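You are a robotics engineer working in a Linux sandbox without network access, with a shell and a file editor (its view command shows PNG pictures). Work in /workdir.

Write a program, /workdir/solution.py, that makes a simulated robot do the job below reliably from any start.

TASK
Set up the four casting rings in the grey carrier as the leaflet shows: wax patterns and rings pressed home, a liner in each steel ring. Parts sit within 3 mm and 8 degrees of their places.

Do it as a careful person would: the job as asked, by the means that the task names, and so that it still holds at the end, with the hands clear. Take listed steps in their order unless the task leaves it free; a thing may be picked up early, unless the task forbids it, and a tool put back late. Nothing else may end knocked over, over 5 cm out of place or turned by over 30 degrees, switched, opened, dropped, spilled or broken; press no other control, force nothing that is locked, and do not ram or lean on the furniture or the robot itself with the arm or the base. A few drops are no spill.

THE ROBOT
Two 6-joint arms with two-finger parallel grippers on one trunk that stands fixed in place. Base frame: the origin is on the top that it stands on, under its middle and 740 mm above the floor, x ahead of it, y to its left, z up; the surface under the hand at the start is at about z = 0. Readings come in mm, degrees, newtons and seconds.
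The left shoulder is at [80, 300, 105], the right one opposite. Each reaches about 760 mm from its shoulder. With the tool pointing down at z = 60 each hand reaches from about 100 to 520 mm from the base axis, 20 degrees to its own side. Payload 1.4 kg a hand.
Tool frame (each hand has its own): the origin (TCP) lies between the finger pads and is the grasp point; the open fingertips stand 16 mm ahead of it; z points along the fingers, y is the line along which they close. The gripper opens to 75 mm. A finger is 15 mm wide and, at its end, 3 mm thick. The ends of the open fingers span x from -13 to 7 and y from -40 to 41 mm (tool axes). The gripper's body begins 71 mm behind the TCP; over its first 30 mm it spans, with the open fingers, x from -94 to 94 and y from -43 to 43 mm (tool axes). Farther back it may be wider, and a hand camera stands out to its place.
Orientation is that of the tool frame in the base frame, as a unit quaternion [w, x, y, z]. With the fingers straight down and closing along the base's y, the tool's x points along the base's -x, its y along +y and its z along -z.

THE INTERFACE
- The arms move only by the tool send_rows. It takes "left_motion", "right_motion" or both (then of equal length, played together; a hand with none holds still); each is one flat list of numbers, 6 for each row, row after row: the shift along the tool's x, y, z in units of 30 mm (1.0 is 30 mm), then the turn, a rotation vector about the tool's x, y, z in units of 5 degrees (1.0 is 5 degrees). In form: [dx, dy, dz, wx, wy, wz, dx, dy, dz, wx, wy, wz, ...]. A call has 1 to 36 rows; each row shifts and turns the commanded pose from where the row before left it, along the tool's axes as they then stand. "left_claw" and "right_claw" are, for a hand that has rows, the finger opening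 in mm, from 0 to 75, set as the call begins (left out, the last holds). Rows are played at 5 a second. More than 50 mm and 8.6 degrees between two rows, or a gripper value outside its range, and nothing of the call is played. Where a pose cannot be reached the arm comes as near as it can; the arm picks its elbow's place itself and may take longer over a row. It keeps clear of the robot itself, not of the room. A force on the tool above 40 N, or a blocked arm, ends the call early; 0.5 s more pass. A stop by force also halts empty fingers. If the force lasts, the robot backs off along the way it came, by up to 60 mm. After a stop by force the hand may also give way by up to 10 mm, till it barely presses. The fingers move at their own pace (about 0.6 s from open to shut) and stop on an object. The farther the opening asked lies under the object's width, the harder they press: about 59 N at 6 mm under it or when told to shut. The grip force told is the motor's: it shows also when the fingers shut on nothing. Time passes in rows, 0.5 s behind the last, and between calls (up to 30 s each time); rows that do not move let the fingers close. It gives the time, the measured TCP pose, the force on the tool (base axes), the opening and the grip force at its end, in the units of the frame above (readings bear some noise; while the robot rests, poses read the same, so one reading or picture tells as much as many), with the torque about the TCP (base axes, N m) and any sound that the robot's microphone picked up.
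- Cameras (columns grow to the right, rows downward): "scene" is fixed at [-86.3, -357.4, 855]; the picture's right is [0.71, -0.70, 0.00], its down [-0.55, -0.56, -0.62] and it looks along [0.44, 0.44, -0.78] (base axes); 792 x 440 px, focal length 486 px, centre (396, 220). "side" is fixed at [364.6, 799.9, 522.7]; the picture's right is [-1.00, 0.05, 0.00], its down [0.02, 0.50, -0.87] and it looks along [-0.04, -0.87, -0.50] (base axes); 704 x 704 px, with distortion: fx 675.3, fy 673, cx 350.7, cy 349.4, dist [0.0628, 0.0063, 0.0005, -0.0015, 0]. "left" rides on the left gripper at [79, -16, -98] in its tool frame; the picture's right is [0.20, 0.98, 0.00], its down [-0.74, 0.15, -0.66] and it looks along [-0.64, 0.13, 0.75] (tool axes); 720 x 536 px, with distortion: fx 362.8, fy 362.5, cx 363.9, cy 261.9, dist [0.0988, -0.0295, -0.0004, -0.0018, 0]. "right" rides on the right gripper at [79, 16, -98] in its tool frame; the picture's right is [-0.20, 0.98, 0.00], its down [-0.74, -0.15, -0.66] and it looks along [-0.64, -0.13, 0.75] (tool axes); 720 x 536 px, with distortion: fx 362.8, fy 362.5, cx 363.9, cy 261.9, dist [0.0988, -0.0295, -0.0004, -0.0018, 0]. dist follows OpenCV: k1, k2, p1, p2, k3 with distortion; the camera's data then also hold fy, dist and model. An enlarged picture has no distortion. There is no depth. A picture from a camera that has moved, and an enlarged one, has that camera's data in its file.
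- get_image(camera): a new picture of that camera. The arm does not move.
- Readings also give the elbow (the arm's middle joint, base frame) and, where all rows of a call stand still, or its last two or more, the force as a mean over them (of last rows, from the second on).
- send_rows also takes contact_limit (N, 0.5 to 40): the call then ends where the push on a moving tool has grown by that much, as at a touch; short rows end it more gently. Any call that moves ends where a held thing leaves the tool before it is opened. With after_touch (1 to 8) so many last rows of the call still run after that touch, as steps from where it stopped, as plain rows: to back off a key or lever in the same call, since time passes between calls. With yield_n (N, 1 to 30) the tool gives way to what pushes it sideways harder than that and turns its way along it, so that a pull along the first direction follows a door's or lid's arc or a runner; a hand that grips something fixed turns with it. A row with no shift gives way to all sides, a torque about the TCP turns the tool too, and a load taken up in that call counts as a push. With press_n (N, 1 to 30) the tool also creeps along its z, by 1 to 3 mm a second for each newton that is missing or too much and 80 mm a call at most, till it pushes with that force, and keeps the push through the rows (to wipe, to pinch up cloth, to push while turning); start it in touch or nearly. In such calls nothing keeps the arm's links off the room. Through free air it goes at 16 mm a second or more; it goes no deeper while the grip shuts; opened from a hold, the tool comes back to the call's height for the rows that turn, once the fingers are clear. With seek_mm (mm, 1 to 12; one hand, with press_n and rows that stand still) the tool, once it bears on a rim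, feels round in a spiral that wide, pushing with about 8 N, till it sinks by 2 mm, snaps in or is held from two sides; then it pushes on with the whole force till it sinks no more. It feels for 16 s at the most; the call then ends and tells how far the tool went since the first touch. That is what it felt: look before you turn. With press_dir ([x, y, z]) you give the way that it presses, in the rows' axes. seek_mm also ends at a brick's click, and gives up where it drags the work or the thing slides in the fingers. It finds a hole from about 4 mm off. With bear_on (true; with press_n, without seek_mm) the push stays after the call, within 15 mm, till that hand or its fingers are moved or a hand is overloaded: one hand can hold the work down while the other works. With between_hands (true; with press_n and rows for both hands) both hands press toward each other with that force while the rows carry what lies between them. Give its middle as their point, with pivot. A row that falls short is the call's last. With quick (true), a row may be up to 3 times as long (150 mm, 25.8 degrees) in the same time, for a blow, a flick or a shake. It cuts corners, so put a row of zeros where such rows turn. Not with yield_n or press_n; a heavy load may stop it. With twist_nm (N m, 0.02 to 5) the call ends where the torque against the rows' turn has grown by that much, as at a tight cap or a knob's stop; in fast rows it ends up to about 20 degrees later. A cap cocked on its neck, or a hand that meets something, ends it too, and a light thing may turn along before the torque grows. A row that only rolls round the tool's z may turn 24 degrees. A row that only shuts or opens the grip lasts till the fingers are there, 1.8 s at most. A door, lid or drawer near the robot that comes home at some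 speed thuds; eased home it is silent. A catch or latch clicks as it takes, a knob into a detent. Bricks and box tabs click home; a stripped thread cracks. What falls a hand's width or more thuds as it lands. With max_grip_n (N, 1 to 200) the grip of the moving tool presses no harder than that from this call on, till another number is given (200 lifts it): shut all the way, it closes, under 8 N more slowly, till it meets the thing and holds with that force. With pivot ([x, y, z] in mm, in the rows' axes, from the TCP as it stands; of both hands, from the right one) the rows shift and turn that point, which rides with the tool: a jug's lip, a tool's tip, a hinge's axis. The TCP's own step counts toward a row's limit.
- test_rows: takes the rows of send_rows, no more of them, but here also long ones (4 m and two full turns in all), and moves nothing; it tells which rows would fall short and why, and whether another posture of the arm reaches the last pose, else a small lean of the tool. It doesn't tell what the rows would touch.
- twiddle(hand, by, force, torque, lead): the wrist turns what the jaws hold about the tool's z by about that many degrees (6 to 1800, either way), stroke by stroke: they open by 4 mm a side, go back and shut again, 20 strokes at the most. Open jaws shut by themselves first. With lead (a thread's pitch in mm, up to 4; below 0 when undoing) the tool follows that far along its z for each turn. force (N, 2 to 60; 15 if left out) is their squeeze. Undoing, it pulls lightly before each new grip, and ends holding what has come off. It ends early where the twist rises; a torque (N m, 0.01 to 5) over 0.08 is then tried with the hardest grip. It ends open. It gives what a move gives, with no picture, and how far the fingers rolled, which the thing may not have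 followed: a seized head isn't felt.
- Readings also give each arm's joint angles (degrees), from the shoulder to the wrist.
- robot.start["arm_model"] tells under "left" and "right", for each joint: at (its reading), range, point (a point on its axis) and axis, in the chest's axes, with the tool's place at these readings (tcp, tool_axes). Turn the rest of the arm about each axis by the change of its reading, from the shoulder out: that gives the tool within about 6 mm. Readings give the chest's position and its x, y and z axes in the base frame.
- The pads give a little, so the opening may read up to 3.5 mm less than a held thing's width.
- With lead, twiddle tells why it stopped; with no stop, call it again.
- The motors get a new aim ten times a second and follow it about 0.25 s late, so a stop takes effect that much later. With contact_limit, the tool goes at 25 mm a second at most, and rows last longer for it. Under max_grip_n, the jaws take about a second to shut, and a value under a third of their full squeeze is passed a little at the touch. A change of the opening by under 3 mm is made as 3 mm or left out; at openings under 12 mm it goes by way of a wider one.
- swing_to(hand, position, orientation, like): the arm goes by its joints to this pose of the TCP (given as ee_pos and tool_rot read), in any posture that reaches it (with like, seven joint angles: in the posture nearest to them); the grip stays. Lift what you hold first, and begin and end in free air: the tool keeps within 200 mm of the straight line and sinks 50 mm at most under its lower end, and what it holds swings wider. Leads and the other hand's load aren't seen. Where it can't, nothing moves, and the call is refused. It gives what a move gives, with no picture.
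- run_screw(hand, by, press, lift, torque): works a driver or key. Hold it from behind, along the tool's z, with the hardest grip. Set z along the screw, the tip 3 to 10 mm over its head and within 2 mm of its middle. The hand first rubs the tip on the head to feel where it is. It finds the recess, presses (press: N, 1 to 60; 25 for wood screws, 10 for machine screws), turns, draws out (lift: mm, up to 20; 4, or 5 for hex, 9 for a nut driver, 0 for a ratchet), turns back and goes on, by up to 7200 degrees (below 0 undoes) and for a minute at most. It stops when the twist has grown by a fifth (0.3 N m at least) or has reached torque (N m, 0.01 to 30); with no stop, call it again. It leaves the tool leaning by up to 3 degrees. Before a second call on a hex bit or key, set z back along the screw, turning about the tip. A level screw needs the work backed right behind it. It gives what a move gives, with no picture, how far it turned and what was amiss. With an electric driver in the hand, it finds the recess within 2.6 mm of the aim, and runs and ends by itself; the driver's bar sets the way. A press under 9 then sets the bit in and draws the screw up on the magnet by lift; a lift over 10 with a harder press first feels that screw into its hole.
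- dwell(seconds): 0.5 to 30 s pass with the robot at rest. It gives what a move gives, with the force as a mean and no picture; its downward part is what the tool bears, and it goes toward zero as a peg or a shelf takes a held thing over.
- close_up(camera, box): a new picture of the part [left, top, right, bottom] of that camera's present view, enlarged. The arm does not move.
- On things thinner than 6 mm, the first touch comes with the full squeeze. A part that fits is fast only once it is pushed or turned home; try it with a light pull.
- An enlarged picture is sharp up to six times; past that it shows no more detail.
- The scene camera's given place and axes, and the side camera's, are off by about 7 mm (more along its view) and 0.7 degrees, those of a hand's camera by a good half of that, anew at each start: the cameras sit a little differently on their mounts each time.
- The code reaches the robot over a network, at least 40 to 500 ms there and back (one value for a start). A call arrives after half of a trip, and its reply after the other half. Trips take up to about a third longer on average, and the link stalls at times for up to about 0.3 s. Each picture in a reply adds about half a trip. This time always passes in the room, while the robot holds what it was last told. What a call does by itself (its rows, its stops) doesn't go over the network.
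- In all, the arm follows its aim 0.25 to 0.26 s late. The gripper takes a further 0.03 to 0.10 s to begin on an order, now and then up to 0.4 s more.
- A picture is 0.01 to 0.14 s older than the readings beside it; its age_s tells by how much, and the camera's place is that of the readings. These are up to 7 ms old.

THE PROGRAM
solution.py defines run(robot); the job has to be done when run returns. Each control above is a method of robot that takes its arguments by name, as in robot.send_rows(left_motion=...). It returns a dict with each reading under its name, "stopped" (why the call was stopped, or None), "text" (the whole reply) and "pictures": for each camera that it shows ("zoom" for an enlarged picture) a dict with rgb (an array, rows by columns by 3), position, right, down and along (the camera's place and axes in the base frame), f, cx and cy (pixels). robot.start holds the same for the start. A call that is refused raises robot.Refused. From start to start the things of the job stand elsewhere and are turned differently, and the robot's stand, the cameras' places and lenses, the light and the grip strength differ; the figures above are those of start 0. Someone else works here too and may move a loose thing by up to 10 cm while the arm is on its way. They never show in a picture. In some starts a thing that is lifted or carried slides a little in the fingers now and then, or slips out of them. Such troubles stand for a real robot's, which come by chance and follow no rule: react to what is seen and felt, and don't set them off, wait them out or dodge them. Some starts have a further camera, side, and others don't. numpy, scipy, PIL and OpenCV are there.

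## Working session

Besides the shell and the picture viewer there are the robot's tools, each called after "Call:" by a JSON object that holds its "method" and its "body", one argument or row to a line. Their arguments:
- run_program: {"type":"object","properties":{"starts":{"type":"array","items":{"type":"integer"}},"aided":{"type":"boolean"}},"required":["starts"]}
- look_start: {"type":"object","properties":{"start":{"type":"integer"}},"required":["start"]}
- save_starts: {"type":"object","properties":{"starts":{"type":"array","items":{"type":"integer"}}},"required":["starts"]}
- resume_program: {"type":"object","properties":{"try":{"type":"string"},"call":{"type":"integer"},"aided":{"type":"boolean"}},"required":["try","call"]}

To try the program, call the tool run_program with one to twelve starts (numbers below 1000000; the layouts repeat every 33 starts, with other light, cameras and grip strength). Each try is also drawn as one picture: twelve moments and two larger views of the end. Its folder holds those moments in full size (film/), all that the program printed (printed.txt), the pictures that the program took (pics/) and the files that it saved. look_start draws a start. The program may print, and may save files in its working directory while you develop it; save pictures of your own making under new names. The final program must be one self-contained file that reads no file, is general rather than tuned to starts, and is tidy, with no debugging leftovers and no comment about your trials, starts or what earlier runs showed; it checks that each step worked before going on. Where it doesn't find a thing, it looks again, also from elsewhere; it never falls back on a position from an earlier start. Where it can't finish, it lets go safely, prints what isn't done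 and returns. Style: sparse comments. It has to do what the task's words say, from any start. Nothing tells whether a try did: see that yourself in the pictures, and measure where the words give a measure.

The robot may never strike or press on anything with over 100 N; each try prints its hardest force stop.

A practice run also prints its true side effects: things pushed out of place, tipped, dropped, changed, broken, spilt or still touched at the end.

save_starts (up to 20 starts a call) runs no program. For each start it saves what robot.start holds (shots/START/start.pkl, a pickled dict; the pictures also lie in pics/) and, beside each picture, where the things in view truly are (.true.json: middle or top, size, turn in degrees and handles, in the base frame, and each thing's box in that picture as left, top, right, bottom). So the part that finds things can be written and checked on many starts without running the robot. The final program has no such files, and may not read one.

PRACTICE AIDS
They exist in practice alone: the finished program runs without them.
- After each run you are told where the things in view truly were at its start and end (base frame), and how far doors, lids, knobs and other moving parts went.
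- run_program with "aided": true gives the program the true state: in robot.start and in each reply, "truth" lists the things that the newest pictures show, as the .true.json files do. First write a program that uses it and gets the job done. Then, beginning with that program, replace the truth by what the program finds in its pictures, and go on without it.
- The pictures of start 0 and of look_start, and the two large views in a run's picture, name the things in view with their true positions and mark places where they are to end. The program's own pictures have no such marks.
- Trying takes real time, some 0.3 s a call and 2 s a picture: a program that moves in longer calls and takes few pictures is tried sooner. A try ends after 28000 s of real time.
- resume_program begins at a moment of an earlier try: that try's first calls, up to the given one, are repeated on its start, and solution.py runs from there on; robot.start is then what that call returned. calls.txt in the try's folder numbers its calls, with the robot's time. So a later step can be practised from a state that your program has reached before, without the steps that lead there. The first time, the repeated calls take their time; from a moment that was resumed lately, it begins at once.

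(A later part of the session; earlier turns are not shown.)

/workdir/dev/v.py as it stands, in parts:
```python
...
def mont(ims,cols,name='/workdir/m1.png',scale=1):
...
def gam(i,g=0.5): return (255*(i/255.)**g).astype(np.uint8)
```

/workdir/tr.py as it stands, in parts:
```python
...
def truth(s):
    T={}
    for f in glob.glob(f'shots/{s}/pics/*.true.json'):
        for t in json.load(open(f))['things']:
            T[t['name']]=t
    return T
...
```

View /workdir/m1.png

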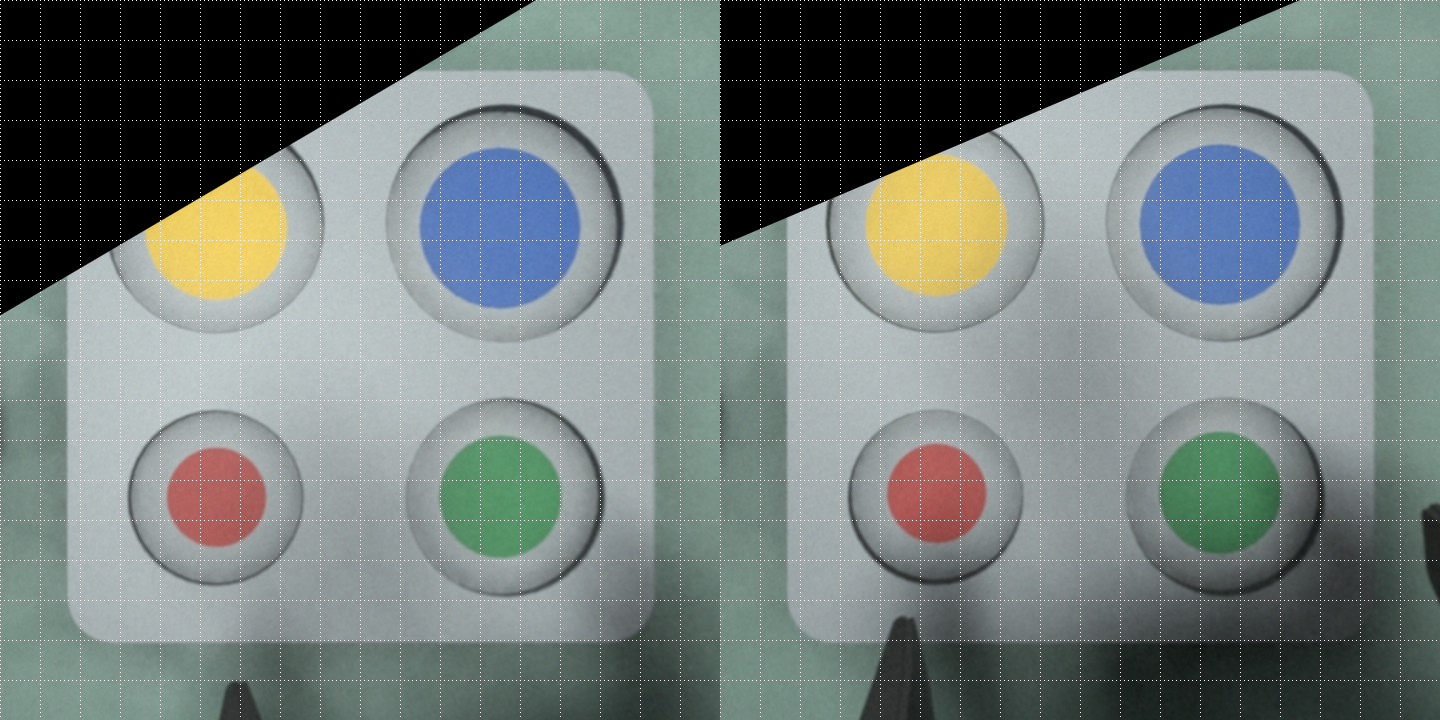

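```bash
cd /workdir; ls; ls dev; cat dev/kin.py; cat dev/body.py
```

```text
dev
m1.png
m2.png
pics
runs
shots
solution.py
start0
tr.py
body.py
c1.py
c2.py
c3.py
c4.py
c5.py
c6.py
cal.pkl
cal2.pkl
e.py
k0.py
kin.py
mk.sh
mot0.py
t1.py
t2.py
t3.py
t4.py
v.py
import numpy as np
from scipy.spatial.transform import Rotation as Ro

D = np.pi / 180
SIDE = {'left': 1, 'right': -1}
Q_LO = {'left': np.array([-173, -88, -88, -178, -88, -118]) * D, 'right': np.array([-148, -88, -88, -178, -88, -118]) * D}
Q_HI = {'left': np.array([148, 118, 85, -2, 88, 118]) * D, 'right': np.array([173, 118, 85, -2, 88, 118]) * D}
DOWN = np.diag([-1., 1., -1.])
WRIST = np.array([-44., 0., -166.25])


def rx(a):
    c, s = np.cos(a), np.sin(a)
    return np.array([[1, 0, 0], [0, c, -s], [0, s, c]])


def ry(a):
    c, s = np.cos(a), np.sin(a)
    return np.array([[c, 0, s], [0, 1, 0], [-s, 0, c]])


def rz(a):
    c, s = np.cos(a), np.sin(a)
    return np.array([[c, -s, 0], [s, c, 0], [0, 0, 1]])


def pose(R, p):
    T = np.eye(4)
    T[:3, :3] = R
    T[:3, 3] = p
    return T


def inv(T):
    return pose(T[:3, :3].T, -T[:3, :3].T @ T[:3, 3])


def rotvec(R):
    return Ro.from_matrix(R).as_rotvec()


def rot(v):
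    return Ro.from_rotvec(v).as_matrix()


def chain(hand, q):
    p = [np.array([60., 300. * SIDE[hand], 105.])]
    R = rz(q[0])
    ax = [np.array([0., 0., 1.])] + [R[:, 1]] * 3
    p.append(p[-1] + R @ [20., 0, 0])
    R = R @ ry(q[1])
    p.append(p[-1] + R @ [0, 0, 264.])
    R = R @ ry(q[2])
    p.append(p[-1] + R @ [245., 0, 60.])
    R = R @ ry(q[3])
    p += [p[-1] + R @ [0, 0, -74.]] * 2
    ax.append(R[:, 0])
    R = R @ rx(q[4])
    ax.append(R[:, 2])
    R = R @ rz(q[5]) @ DOWN
    return pose(R, p[-1] - R @ WRIST), np.array(p), np.array(ax)


def fk(hand, q):
    return chain(hand, q)[0]


def jac(hand, q):
    T, p, ax = chain(hand, q)
    return np.vstack([np.cross(ax, T[:3, 3] - p).T, ax.T])


def ik(hand, T):
    w = T[:3, 3] + T[:3, :3] @ WRIST - [60., 300. * SIDE[hand], 105.]
    a1 = np.arctan2(w[1], w[0])
    M = rz(-a1) @ T[:3, :3] @ DOWN
    a5 = -np.arcsin(np.clip(M[1, 2], -1, 1))
    pitch = np.arctan2(M[0, 2], M[2, 2])
    a6 = np.arctan2(M[1, 0], M[1, 1])
    r = np.hypot(w[0], w[1]) - 20 + 74 * np.sin(pitch)
    z = w[2] + 74 * np.cos(pitch)
    l1, l2, d = 264., np.hypot(245., 60.), np.hypot(r, z)
    c = (d * d - l1 * l1 - l2 * l2) / (2 * l1 * l2)
    if abs(c) > 1:
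        return None
    bend = np.arccos(c)
    a2 = np.arctan2(r, z) - np.arctan2(l2 * np.sin(bend), l1 + l2 * c)
    a3 = bend - np.arctan2(245., 60.)
    return np.array([a1, a2, a3, pitch - a2 - a3, a5, a6])


def margin(hand, q):
    return -1. if q is None else float(min((q - Q_LO[hand]).min(), (Q_HI[hand] - q).min()))


def joints(hand, reading):
    j, s = reading[hand + '_joint angles'], SIDE[hand]
    return np.array([-s * j[0], j[1], j[3] - 90, j[4] - 90, s * (j[5] - 90), s * j[6]]) * D


def read_pose(hand, reading):
    w, x, y, z = reading[hand + '_tool_rot']
    return pose(Ro.from_quat([x, y, z, w]).as_matrix(), reading[hand + '_ee_pos'])


def tool_balls(hand, width):
    balls = []
    for s in (-1, 1):
        for x, z, r in ((5, 14, 2), (1, 14, 2), (-3, 14, 2), (4, 7, 3), (-2, 7, 3), (-8, 7, 3), (3, -1, 4), (-6, -1, 4), (-14, -1, 4),
                        (2, -11, 5), (-10, -11, 5), (-21, -11, 5), (0, -23, 7), (-15, -23, 7), (-29, -23, 7),
                        (-2, -37, 9), (-21, -37, 9), (-40, -38, 9), (-3, -54, 11), (-28, -54, 11), (-52, -50, 11), (-68, -57, 11),
                        (-85, -62, 11), (-3, -68, 11), (-28, -68, 11), (-55, -68, 11)):
            balls.append((x, s * (width / 2 + r * 0.8), z, r))
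    balls += [(x, y, -76, 16) for x in (-82, -57, -32, -7) for y in (-27, 0, 27)]
    balls += [(-44, 0, z, 32) for z in (-100, -125, -150, -175)] + [(-80, 0, -98, 18)]
    balls += [(x, -SIDE[hand] * (x + 44) * 0.14, -121 + x * 0.14, 8) for x in (-5, 10, 25, 40, 55, 70)]
    return np.array(balls + [(86, -18 * SIDE[hand], -107, 18)], float)


def arm_balls(hand, q, width):
    T, p, ax = chain(hand, q)
    B = tool_balls(hand, width)
    B[:, :3] = B[:, :3] @ T[:3, :3].T + T[:3, 3]
    up = (p[3] - p[4]) / 74
    links = [(*(p[4] + ax[4] * a + up * b), r) for a, b, r in ((50, 0, 38), (72, 0, 36), (35, 45, 34), (0, 74, 42))]
    links += [(*(p[2] + (p[3] - p[2]) * t), 46) for t in (0, .2, .4, .6, .8)]
    links += [(*(p[1] + (p[2] - p[1]) * t), 40) for t in (.4, .6, .8)]
    return np.vstack([B, links])
```

```bash
cd /workdir; cat dev/mot0.py; cat dev/v.py; cat dev/mk.sh; cat tr.py; cat dev/c1.py dev/c2.py dev/c3.py dev/c4.py
```

```text
import pickle, time
np.set_printoptions(precision=2,suppress=True,linewidth=170)
class Arm:
    def __init__(s,robot,hand):
        s.r=robot;s.h=hand;s.last=robot.start;s.cmd=read_pose(hand,robot.start);s.log=[]
    @property
    def T(s): return read_pose(s.h,s.last)
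    @property
    def q(s): return ik(s.h,s.T)
    def swing(s,T):
        x,y,z,w=Ro.from_matrix(T[:3,:3]).as_quat()
        s.last=s.r.swing_to(hand=s.h,position=T[:3,3].tolist(),orientation=[w,x,y,z]);s.cmd=T.copy();return s.last
    def rows(s,Ts,claw=None,**kw):
        for i in range(0,len(Ts),36):
            m=[]
            for T in Ts[i:i+36]:
                X=inv(s.cmd)@T
                m+=list(X[:3,3]/30)+list(rotvec(X[:3,:3])/(5*D));s.cmd=T.copy()
            k={s.h+'_motion':[float(v) for v in m]}
            if claw is not None:k[s.h+'_claw']=claw
            s.last=s.r.send_rows(**k,**kw)
            if s.last['stopped'] or 'reach' in s.last['text']: print('STOP',s.last['stopped'],[l for l in s.last['text'].split('\n') if 'reach' in l])
        return s.last
    def line(s,T,step=25,ang=6,hold=1,**kw):
        d=T[:3,3]-s.cmd[:3,3];w=rotvec(s.cmd[:3,:3].T@T[:3,:3])
        n=int(max(np.linalg.norm(d)/step,np.linalg.norm(w)/(ang*D)))+1
        Ts=[pose(s.cmd[:3,:3]@rot(w*i/n),s.cmd[:3,3]+d*i/n) for i in range(1,n+1)]+[T]*hold
        return s.rows(Ts,**kw)
    def jmove(s,T,hold=1,**kw):
        q0=ik(s.h,s.cmd);q1=ik(s.h,T)
        n=2
        while True:
            Ts=[fk(s.h,q0+(q1-q0)*i/n) for i in range(n+1)]
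            X=[inv(a)@b for a,b in zip(Ts,Ts[1:])]
            if max(np.linalg.norm(x[:3,3]) for x in X)<35 and max(np.linalg.norm(rotvec(x[:3,:3])) for x in X)<8*D:break
            n+=1
        return s.rows(Ts[1:]+[T]*hold,**kw)
def tool(p,yaw=0,tilt=0,roll=0):
    # tilt>0: camera above (fingers point toward the camera's side)
    return pose(rz(yaw*D)@DOWN@ry(tilt*D)@rx(roll*D),np.array(p,float))
def proj(c,P):
    v=(np.atleast_2d(P)-c['position'])@np.c_[c['right'],c['down'],c['along']]
    return np.c_[c['f']*v[:,0]/v[:,2]+c['cx'],c['f']*v[:,1]/v[:,2]+c['cy']]
def camT(hand):
    s=SIDE[hand]
    R=np.array([[0.2026*s,0.9793,0],[-0.7383,0.1528*s,-0.6570],[-0.6434,0.1331*s,0.7539]]).T
    u,_,v=np.linalg.svd(R)
    return pose(u@v,[78.,-16.*s,-98.])
def look(hand,P,dist,yaw,tilt,off=(0,-0.35)):
    T=tool([0,0,0],yaw,tilt);C=T@camT(hand)
    d=C[:3,:3]@np.array([off[0],off[1],1.]);d/=np.linalg.norm(d)
    T[:3,3]=np.array(P)-d*dist-C[:3,3]
    return T
def zoom(robot,hand,P,half):
    c=robot.get_image(camera=hand)['pictures'][hand]
    u=proj(c,P)[0];h=half*c['f']/((np.array(P)-c['position'])@c['along'])
    b=[max(0,u[0]-h*4/3),max(0,u[1]-h),min(720,u[0]+h*4/3),min(536,u[1]+h)]
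    return c,robot.close_up(camera=hand,box=[int(v) for v in b])['pictures']['zoom']
import numpy as np,cv2
from PIL import Image
def mont(ims,cols,name='/workdir/m1.png',scale=1):
    ims=[np.asarray(i) for i in ims]
    if scale!=1: ims=[cv2.resize(i,None,fx=scale,fy=scale,interpolation=cv2.INTER_AREA) for i in ims]
    H=max(i.shape[0] for i in ims);W=max(i.shape[1] for i in ims)
    o=np.zeros((H*((len(ims)+cols-1)//cols),W*cols,3),np.uint8)
    for k,i in enumerate(ims):
        if i.ndim==2:i=np.dstack([i]*3)
        o[k//cols*H:k//cols*H+i.shape[0],k%cols*W:k%cols*W+i.shape[1]]=i[...,:3]
    Image.fromarray(o).save(name)
def gam(i,g=0.5): return (255*(i/255.)**g).astype(np.uint8)
cat "$@" > /workdir/solution.py
import json,glob,sys
def truth(s):
    T={}
    for f in glob.glob(f'shots/{s}/pics/*.true.json'):
        for t in json.load(open(f))['things']:
            T[t['name']]=t
    return T
if __name__=='__main__':
    for s in range(33):
        T=truth(s)
        print('---',s,len(T))
        if s<6:
          for n in sorted(T):
            t=T[n]; print('  ',n.ljust(24),t['centre'],t['size'],t['yaw'],t['tilt'],{k:v for k,v in t.items() if k not in('name','centre','size','yaw','tilt','box')})
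from v import *
exec(open('kin.py').read());exec(open('mot0.py').read())
import glob
from scipy.optimize import least_squares
from scipy.ndimage import map_coordinates,gaussian_filter
def masks(rgb):
    f=cv2.GaussianBlur(rgb.astype('f4'),(0,0),1.0)+2
    r,g,b=f[...,0],f[...,1],f[...,2]
    return dict(red=(r>1.5*g)&(r>1.5*b),green=(g>1.35*r)&(g>1.2*b),yellow=(r>1.6*b)&(g>1.4*b)&(r<1.6*g)&(r>g),blue=(b>1.5*r)&(b>1.2*g))
def camM(c): return pose(np.c_[c['right'],c['down'],c['along']],c['position'])
def P2(c,C,P):
    v=(P-C[:3,3])@C[:3,:3];return np.c_[c['f']*v[:,0]/v[:,2]+c['cx'],c['f']*v[:,1]/v[:,2]+c['cy']]
def edges(img,u,n,k,sig=1.0):
    t=np.arange(-k-2,k+2.01,.5)
    X=u[:,None,:]+t[None,:,None]*n[:,None,:]
    pr=cv2.remap(img,X[...,0].astype('f4'),X[...,1].astype('f4'),1)
    g=np.linalg.norm(gaussian_filter(pr,(0,sig*2,0),order=(0,1,0)),axis=2)
    g[:,:4]=0;g[:,-4:]=0
    i=g.argmax(1).clip(1,len(t)-2);j=np.arange(len(u))
    a,b,c=g[j,i-1],g[j,i],g[j,i+1]
    d=t[i]+.25*(a-c)/(a-2*b+c-1e-9)
    ok=(X[...,0].min(1)>0)&(X[...,0].max(1)<img.shape[1]-1)&(X[...,1].min(1)>0)&(X[...,1].max(1)<img.shape[0]-1)&(a>0)&(c>0)
    return u+d[:,None]*n,ok,b
cols=['red','green','yellow','blue']
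G0=np.array([[-36,-34,14],[36,-34,17],[-36,34,19.5],[36,34,22.]])
th=np.linspace(0,2*np.pi,48,endpoint=False)
def circ(x,y,r,z): return np.c_[x+r*np.cos(th),y+r*np.sin(th),z+0*th]
def normals(u):
    t=np.roll(u,-1,0)-np.roll(u,1,0);t/=np.linalg.norm(t,axis=1)[:,None];return np.c_[t[:,1],-t[:,0]]
def upd(C,x): return pose(C[:3,:3]@rot(x[3:]),C[:3,3]+x[:3])
if __name__=='__main__':
  V=[]
  for s in (0,2,4):
    t,o=pickle.load(open(f'../runs/008_start{s}/out.pkl','rb'))
    car=[a for a in t if a['name']=='ring carrier'][0]
    W=pose(rz(car['yaw']*D),[*car['centre'][:2],0])
    for h,G,r,c in o:
        C=inv(W)@camM(c);M=masks(c['rgb']);cen=[]
        for k,col in enumerate(cols):
            n,l,st,ce=cv2.connectedComponentsWithStats(M[col].astype('u1'))
            u=P2(c,C,circ(*G0[k],8));ar=cv2.contourArea(u.astype('f4'))
            cost=np.linalg.norm(ce-u.mean(0),axis=1)+150*abs(np.log(st[:,4]/ar));cen.append(ce[cost[1:].argmin()+1] if n>1 else [0,0])
        f=least_squares(lambda x:(P2(c,upd(C,x),np.c_[G0[:,:2],[8]*4])-cen).ravel(),np.zeros(6),x_scale=[1,1,1,.01,.01,.01])
        V.append(dict(s=s,h=h,G=G,r=r,c=c,W=W,C=upd(C,f.x),C0=C))
  Gm=G0.copy()
  for k in (14,8,4,3):
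    A=[];B=[];
    for v in V:
        c=v['c'];img=np.log(c['rgb'].astype('f4')+5);img=img-img.mean(2,keepdims=True) if k>4 else c['rgb'].astype('f4')
        U=[P2(c,v['C'],circ(*g,8)) for g in Gm];N=np.vstack([normals(u) for u in U]);U=np.vstack(U)
        e,ok,_=edges(img,U,N,k)
        def res(x): 
            g=Gm+x[6:].reshape(4,3);return (((P2(c,upd(v['C'],x[:6]),np.vstack([circ(*a,8) for a in g]))-e)*N).sum(1))[ok]
        f=least_squares(lambda x:res(np.r_[x,np.zeros(12)]),np.zeros(6),loss='cauchy',f_scale=k/6,x_scale=[1,1,1,.01,.01,.01])
        v['C']=upd(v['C'],f.x);r0=res(np.zeros(18));v['rms']=np.median(abs(r0));v['n']=ok.mean()
        J=np.array([(res(np.eye(18)[i]*1e-5)-r0)/1e-5 for i in range(18)]).T;w=1/np.sqrt(1+(r0/(k/6))**2);J*=w[:,None];r0=r0*w
        Q=np.linalg.qr(J[:,:6])[0]
        if v['rms']<k/4:A.append(J[:,6:]-Q@(Q.T@J[:,6:]));B.append(r0-Q@(Q.T@r0))
    A=np.vstack(A);B=np.concatenate(B)
    Gm=Gm-np.linalg.solve(A.T@A+np.eye(12)*10,A.T@B).reshape(4,3)
    print(k,Gm.ravel(),np.percentile([v['rms'] for v in V],[10,50,90]))
  pickle.dump((Gm,V),open('cal.pkl','wb'))
  ims=[]
  for v in [V[0],V[2],V[4],V[50]]:
    ys=90-np.arange(0,180,.25);Y,X=np.meshgrid(-ys,ys,indexing='ij');X=-X;Y=-Y
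    u=P2(v['c'],v['C'],np.c_[X.ravel(),Y.ravel(),0*X.ravel()+14]).reshape(*X.shape,2).astype('f4')
    im=cv2.remap(v['c']['rgb'],u[...,0],u[...,1],1);im[::40,::4]=255;im[::4,::40]=255;ims.append(im)
  mont(ims[:2],2)
exec(open('c1.py').read().split("if __name__")[0])
Gm,V=pickle.load(open('cal.pkl','rb'))
Gm=np.array([[-37,-35,12.92],[37,-35,15.92],[-37,35,18.43],[37,35,20.9]])
ZF=7.
for v in V:
    v['C'][:3,3]=(v['C'][:3,3]-[0,0,8])*1.018+[0,0,ZF]
    c=v['c'];img=c['rgb'].astype('f4')
    U=[P2(c,v['C'],circ(*g,ZF)) for g in Gm];N=np.vstack([normals(u) for u in U]);U=np.vstack(U)
    e,ok,_=edges(img,U,N,2.5);P=np.vstack([circ(*a,ZF) for a in Gm])
    f=least_squares(lambda x:(((P2(c,upd(v['C'],x),P)-e)*N).sum(1))[ok],np.zeros(6),loss='cauchy',f_scale=.3,x_scale=[1,1,1,.01,.01,.01])
    v['C']=upd(v['C'],f.x);v['rms']=np.median(abs(f.fun));v['n']=ok.mean()
V=[v for v in V if v['rms']<.2 and v['n']>.7];print(len(V))
pickle.dump(V,open('cal2.pkl','wb'))
# pocket rim radius / height by a sweep
for k,g in enumerate(Gm):
    best=[]
    for z in np.arange(11,17,.25):
      for r in np.arange(g[2]+8,g[2]+11,.1):
        s=0
        for v in V[::4]:
            if 'g' not in v:
                im=np.log(v['c']['rgb'].astype('f4').mean(2)+5);v['g']=np.hypot(cv2.Sobel(im,-1,1,0),cv2.Sobel(im,-1,0,1))
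            u=P2(v['c'],v['C'],circ(g[0],g[1],r,z)).astype('f4');s+=np.sqrt(cv2.remap(v['g'],u[:,:1],u[:,1:],1)).mean()
        best.append((s,z,r))
    print(np.array(sorted(best)[-2:]).ravel())
exec(open('c1.py').read().split("if __name__")[0])
V=pickle.load(open('cal2.pkl','rb'))
def grav(h,q):
    T,p,ax=chain(h,q)
    ms=[(1,(p[1]+p[2])/2,1.2),(2,(p[2]+p[3])/2,1.0),(3,p[3]+ax[4]*30+(p[4]-p[3])*.6,.5),(4,p[4],.4),(5,T[:3,3]+T[:3,:3]@[-40,0,-95],.7)]
    return np.array([sum(np.cross((c-p[j])/1000,[0,0,-9.81*m])@ax[j] for k,c,m in ms if k>=j) for j in range(6)])
if __name__=='__main__':
 for s,h in ((0,'left'),(0,'right'),(2,'left'),(4,'left'),(4,'right')):
    S=[v for v in V if v['s']==s and v['h']==h]
    q=np.array([ik(h,read_pose(h,v['r'])) for v in S]);tau=np.array([grav(h,a) for a in q]);qc=np.array([ik(h,v['G']) for v in S])
    X0=[inv(read_pose(h,v['r']))@camM(v['c']) for v in S];print(s,h,len(S),'readcam',np.mean([x[:3,3] for x in X0],0),np.std([x[:3,3] for x in X0],0))
    for mode in (0,1,2):
        def res(x):
            W=upd(S[0]['W'],np.r_[x[0:3],0,0,0]);X=upd(camT(h),x[3:9]);o=[]
            for v,a,t,b in zip(S,q,tau,qc):
                dq=x[9:15]+(x[15:21]*t if mode>0 else 0)+(x[21:27]*np.sign(t) if mode>1 else 0)
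                E=inv(fk(h,a+dq*D)@X)@W@v['C'];o+=[*E[:3,3],*rotvec(E[:3,:3])*200]
            return np.r_[o,x[:3]/.5,x[3:6]/5,x[6:9]/.01,x[9:]/5]
        f=least_squares(res,np.zeros(27));r=f.fun[:len(S)*6].reshape(-1,6)
        print('  ',r.std(0),'W',f.x[:3],'X',f.x[3:6],f.x[6:9]/D,'off',f.x[9:15],*([ 'k',f.x[15:21]] if mode else []),*(['b',f.x[21:]] if mode>1 else []))
exec(open("c3.py").read().rsplit("if __name__",1)[0])
def fk2(h,q,g):
    # g: per-joint 6-dof geometric perturbation, shape (6,6)
    T=pose(np.eye(3),[60.,300*SIDE[h],105])
    offs=[[0,0,0],[20,0,0],[0,0,264],[245,0,60],[0,0,-74],[0,0,0]]
    for j,f in enumerate((rz,ry,ry,ry,rx,rz)):
        T=T@pose(rot(g[j,3:]*D),offs[j]+g[j,:3])@pose(f(q[j]),[0,0,0])
    return T@pose(DOWN,-DOWN@WRIST)
sets=dict(none=[],base=['base'],basexyz=['bxyz'],gain=['gain'],sin=['sin'],geo=['geo'],len=['len'],grav=['grav'],back=['back'],basegrav=['base','grav'],basegravback=['base','grav','back'],basegain=['base','gain'],geograv=['geo','grav'],all=['geo','grav','back','gain'])
for s,h in ((0,'left'),(0,'right'),(2,'left'),(4,'left'),(4,'right')):
    S=[v for v in V if v['s']==s and v['h']==h]
    for v in S:v['W'][2,3]=1.4
    q=np.array([ik(h,read_pose(h,v['r'])) for v in S]);tau=np.array([grav(h,a) for a in q]);qc=np.array([ik(h,v['G']) for v in S])
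    print(s,h,len(S))
    def res(x):
        X=upd(camT(h),x[0:6]*[1,1,1,D,D,D]);o=[]
        W=upd(S[0]['W'],x[72:78]*[1,1,1,D,D,D])
        for v,a,t,b in zip(S,q,tau,qc):
            dq=x[6:12]+x[12:18]*(t-tau.mean(0))+x[18:24]*np.tanh((b-a)/D*4)+x[24:30]*(a-q.mean(0))+x[30:36]*np.sin(2*a)
            E=inv(fk2(h,a+dq*D,x[36:72].reshape(6,6))@X)@W@v['C'];o+=[*E[:3,3],*rotvec(E[:3,:3])*200]
        return np.array(o)
    x0=np.zeros(78)
    for it in range(2):
        r0=res(x0);J=np.array([(res(x0+np.eye(78)[i]*1e-3)-r0)/1e-3 for i in range(78)]).T
        if it==0:x0[:12]=-np.linalg.lstsq(np.vstack([J[:,:12],np.diag([.2]*3+[2]*3+[.3]*6)]),np.r_[r0,np.zeros(12)])[0]
    r0=r0-J@x0
    for nm,a in sets.items():
        sg=np.zeros(78)+1e-4;sg[:3]=4;sg[3:6]=.4;sg[6:12]=3;sg[[72,73,77]]=.3;G=sg[36:72].reshape(6,6)
        if 'base' in a:G[0]=[4,4,4,1,1,1]
        if 'bxyz' in a:G[0,:3]=4
        if 'geo' in a:G[:]=[2,2,2,.7,.7,.7]
        if 'len' in a:G[:,:3]=2
        if 'gain' in a:sg[24:30]=1
        if 'sin' in a:sg[24:36]=1
        if 'grav' in a:sg[12:18]=[0.1,.3,.3,1,1,1]
        if 'back' in a:sg[18:24]=.4
        A=J*sg;n=.5;H=A.T@A/n**2+np.eye(78);x=-np.linalg.solve(H,A.T@r0/n**2);r=r0+A@x
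        Hat=A@np.linalg.solve(H,A.T)/n**2
        loo=np.array([np.linalg.solve(np.eye(6)-Hat[i:i+6,i:i+6],r[i:i+6]) for i in range(0,len(r),6)])
        x*=sg
        print('  ',nm.ljust(12),'loo %.2f %.2f'%(np.sqrt((loo[:,:3]**2).mean()),np.sqrt((loo[:,3:]**2).mean())),*(['X',x[:6],'base',x[36:42],'k',x[12:18],'b',x[18:24]] if nm in('basegravback',) else []),*(['gain',x[24:30]] if nm=='basegain' else []))
```

View /workdir/start0/pics/000_scene.png

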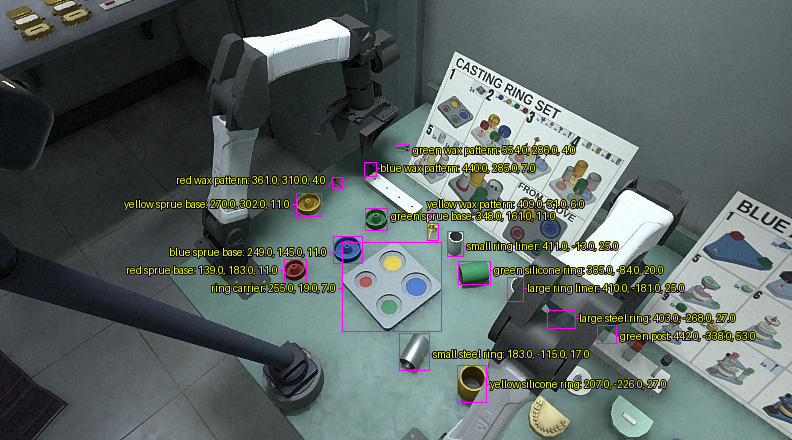

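View /workdir/start0/pics/000_left.png

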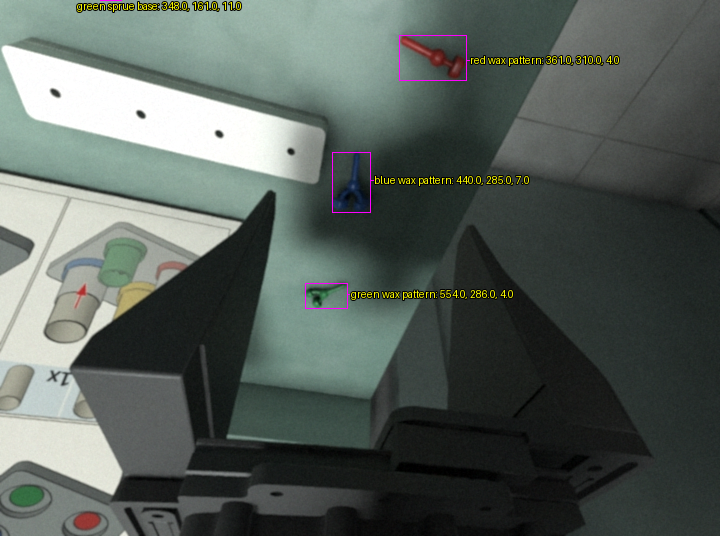

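```bash
cd /workdir; python3 -c "
from tr import *
T=truth(0)
for n in sorted(T):
    t=T[n]; print('  ',n.ljust(24),t['centre'],t['size'],t['yaw'],t['tilt'],{k:v for k,v in t.items() if k not in('name','centre','size','yaw','tilt','box')})
"; ls runs runs/011_start4 runs/011_start4/pics runs/011_start0/pics; cat dev/e.py
```

```text
   blue sprue base          [249.0, 145.0, 11.0] [59.0, 59.0, 22.0] -90.0 0 {'foot_top_z': [0.0, 22.0]}
   blue wax pattern         [440.0, 285.0, 7.0] [28.0, 26.0, 36.0] 82.0 72 {'foot_top_z': [-16.0, 30.0]}
   green post               [442.0, -338.0, 53.0] [14.0, 26.0, 94.0] -90.0 0 {'foot_top_z': [6.0, 100.0]}
   green silicone ring      [385.0, -84.0, 20.0] [40.0, 40.0, 54.0] 52.0 90 {'foot_top_z': [0.0, 40.0]}
   green sprue base         [348.0, 161.0, 11.0] [49.0, 49.0, 22.0] -32.0 0 {'foot_top_z': [0.0, 22.0]}
   green wax pattern        [554.0, 286.0, 4.0] [20.0, 10.0, 36.0] 41.0 87 {'foot_top_z': [-3.0, 11.0]}
   large ring liner         [410.0, -181.0, 25.0] [45.0, 45.0, 50.0] -113.0 0 {'foot_top_z': [0.0, 50.0]}
   large steel ring         [403.0, -268.0, 27.0] [50.0, 50.0, 54.0] -160.0 0 {'foot_top_z': [0.0, 54.0]}
   red sprue base           [139.0, 183.0, 11.0] [43.0, 43.0, 22.0] 15.0 0 {'foot_top_z': [0.0, 22.0]}
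   red wax pattern          [361.0, 310.0, 4.0] [9.0, 10.0, 36.0] -158.0 87 {'foot_top_z': [-2.0, 10.0]}
   ring carrier             [255.0, 19.0, 7.0] [150.0, 146.0, 14.0] -95.0 0 {'foot_top_z': [0.0, 14.0]}
   small ring liner         [411.0, -13.0, 25.0] [29.0, 29.0, 50.0] -34.0 0 {'foot_top_z': [0.0, 50.0]}
   small steel ring         [183.0, -115.0, 17.0] [34.0, 34.0, 54.0] -75.0 90 {'foot_top_z': [0.0, 34.0]}
   yellow silicone ring     [207.0, -226.0, 27.0] [45.0, 45.0, 54.0] -127.0 0 {'foot_top_z': [0.0, 54.0]}
   yellow sprue base        [270.0, 302.0, 11.0] [54.0, 54.0, 22.0] 79.0 0 {'foot_top_z': [0.0, 22.0]}
   yellow wax pattern       [409.0, 51.0, 6.0] [21.0, 22.0, 36.0] -55.0 77 {'foot_top_z': [-12.0, 24.0]}
runs:
003_start2
004_start0
005_start0
006_start0
007_start0
008_start0
008_start2
008_start4
009_start3
010_start3
011_start0
011_start4

runs/011_start0/pics:
000_left.json
000_left.png
000_right.json
000_right.png
000_scene.json
000_scene.png
000_side.json
000_side.png
008_zoom.json
008_zoom.png
009_zoom.json
009_zoom.png
010_zoom.json
010_zoom.png
012_zoom.json
012_zoom.png
013_zoom.json
013_zoom.png
014_zoom.json
014_zoom.png
017_zoom.json
017_zoom.png
018_zoom.json
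018_zoom.png
019_zoom.json
019_zoom.png
022_left.json
022_left.png
023_zoom.json
023_zoom.png
026_left.json
026_left.png
027_zoom.json
027_zoom.png
029_left.json
029_left.png
030_zoom.json
030_zoom.png
032_left.json
032_left.png
033_zoom.json
033_zoom.png
035_left.json
035_left.png
036_zoom.json
036_zoom.png
039_left.json
039_left.png
040_zoom.json
040_zoom.png
042_left.json
042_left.png
043_zoom.json
043_zoom.png
045_left.json
045_left.png
046_zoom.json
046_zoom.png
048_left.json
048_left.png
049_zoom.json
049_zoom.png
051_left.json
051_left.png
052_zoom.json
052_zoom.png
055_left.json
055_left.png
056_zoom.json
056_zoom.png
058_left.json
058_left.png
059_zoom.json
059_zoom.png
061_left.json
061_left.png

runs/011_start4:
calls.txt
film
film.png
out.pkl
pics
printed.txt
solution.py

runs/011_start4/pics:
000_left.json
000_left.png
000_right.json
000_right.png
000_scene.json
000_scene.png
000_side.json
000_side.png
008_zoom.json
008_zoom.png
009_zoom.json
009_zoom.png
010_zoom.json
010_zoom.png
012_zoom.json
012_zoom.png
013_zoom.json
013_zoom.png
014_zoom.json
014_zoom.png
017_zoom.json
017_zoom.png
018_zoom.json
018_zoom.png
019_zoom.json
019_zoom.png
024_zoom.json
024_zoom.png
026_zoom.json
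026_zoom.png
027_zoom.json
027_zoom.png
029_zoom.json
029_zoom.png
030_zoom.json
030_zoom.png
031_zoom.json
031_zoom.png
034_zoom.json
034_zoom.png
035_zoom.json
035_zoom.png
036_zoom.json
036_zoom.png

def safe(h,q):
    B=arm_balls(h,q,75)
    return min(((495+.5*B[:,2]-B[:,0])*.89-B[:,3]).min()-15,(B[:,2]-B[:,3]).min()-62,(np.hypot(B[:,0]+.28*B[:,2],B[:,1])-B[:,3]).min()-70)>0
def run(robot):
    A={h:Arm(robot,h) for h in SIDE}
    T={t['name']:np.array(t['centre']) for t in robot.start['truth']}
    rng=np.random.default_rng(1)
    out=[]
    park={h:tool([180,SIDE[h]*560,170],SIDE[h]*65,-25) for h in SIDE}
    for h in SIDE:
        A[h].swing(tool([350,SIDE[h]*300,170],0,-25));A[h].jmove(park[h])
    for h in SIDE:
        G=tool([200,SIDE[h]*200,90],-SIDE[h]*50,0)
        for w in (75,30,0):
            A[h].jmove(G,hold=6,claw=w)
            for b in ([230,150,530,300],[330-w*1.35,170,450-w*1.35,260],[310+w*1.35,170,430+w*1.35,260]):
                out.append((h,'finger',A[h].last,robot.close_up(camera=h,box=[int(v) for v in b])['pictures']['zoom']))
        A[h].rows([G]*3,claw=75)
        qp=ik(h,G)
        names=[n for n in T if ('base' in n or 'wax' in n if h=='left' else ('steel' in n or 'silic' in n or 'liner' in n))]
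        for n in names:
            if T['ring carrier'][1]>100:break
            for lo,hi in ((15,40),(-10,15),(-35,-15)):
                for k in range(500):
                    G=look(h,T[n],rng.uniform(190,240),rng.uniform(-180,180),rng.uniform(lo,hi),off=(0,-.35));q=ik(h,G)
                    if margin(h,q)>3*D and all(safe(h,qp+(q-qp)*t) for t in np.linspace(1,0.1,10)):break
                else:continue
                A[h].jmove(G,hold=4);qp=q
                out.append((h,n,A[h].last,zoom(robot,h,T[n],28 if 'wax' in n else 45)[1],G))
        A[h].jmove(park[h])
    pickle.dump((robot.start['truth'],out),open('out.pkl','wb'))
```

```bash
cd /workdir/dev; cat > t5.py <<'E'
from v import *
import pickle
t,o=pickle.load(open('../runs/011_start4/out.pkl','rb'))
print([(a[0],a[1],a[2][a[0]+'_width']) for a in o])
mont([gam(a[3]['rgb'],.6) for a in o[:9]],3,scale=.6)
ims=[np.array(Image.open(f'../runs/011_start0/pics/{k:03d}_zoom.png')) for k in (23,27,30,33,36,40,43,46,49,52,56,59)]
mont([gam(i,.7) for i in ims],4,name='/workdir/m2.png',scale=.6)
E
python3 t5.py
```

```text
[('left', 'finger', 75.0), ('left', 'finger', 75.0), ('left', 'finger', 75.0), ('left', 'finger', 30.2), ('left', 'finger', 30.2), ('left', 'finger', 30.2), ('left', 'finger', 0.0), ('left', 'finger', 0.0), ('left', 'finger', 0.0), ('right', 'finger', 75.0), ('right', 'finger', 75.0), ('right', 'finger', 75.0), ('right', 'finger', 30.2), ('right', 'finger', 30.2), ('right', 'finger', 30.2), ('right', 'finger', 0.0), ('right', 'finger', 0.0), ('right', 'finger', 0.0)]
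```

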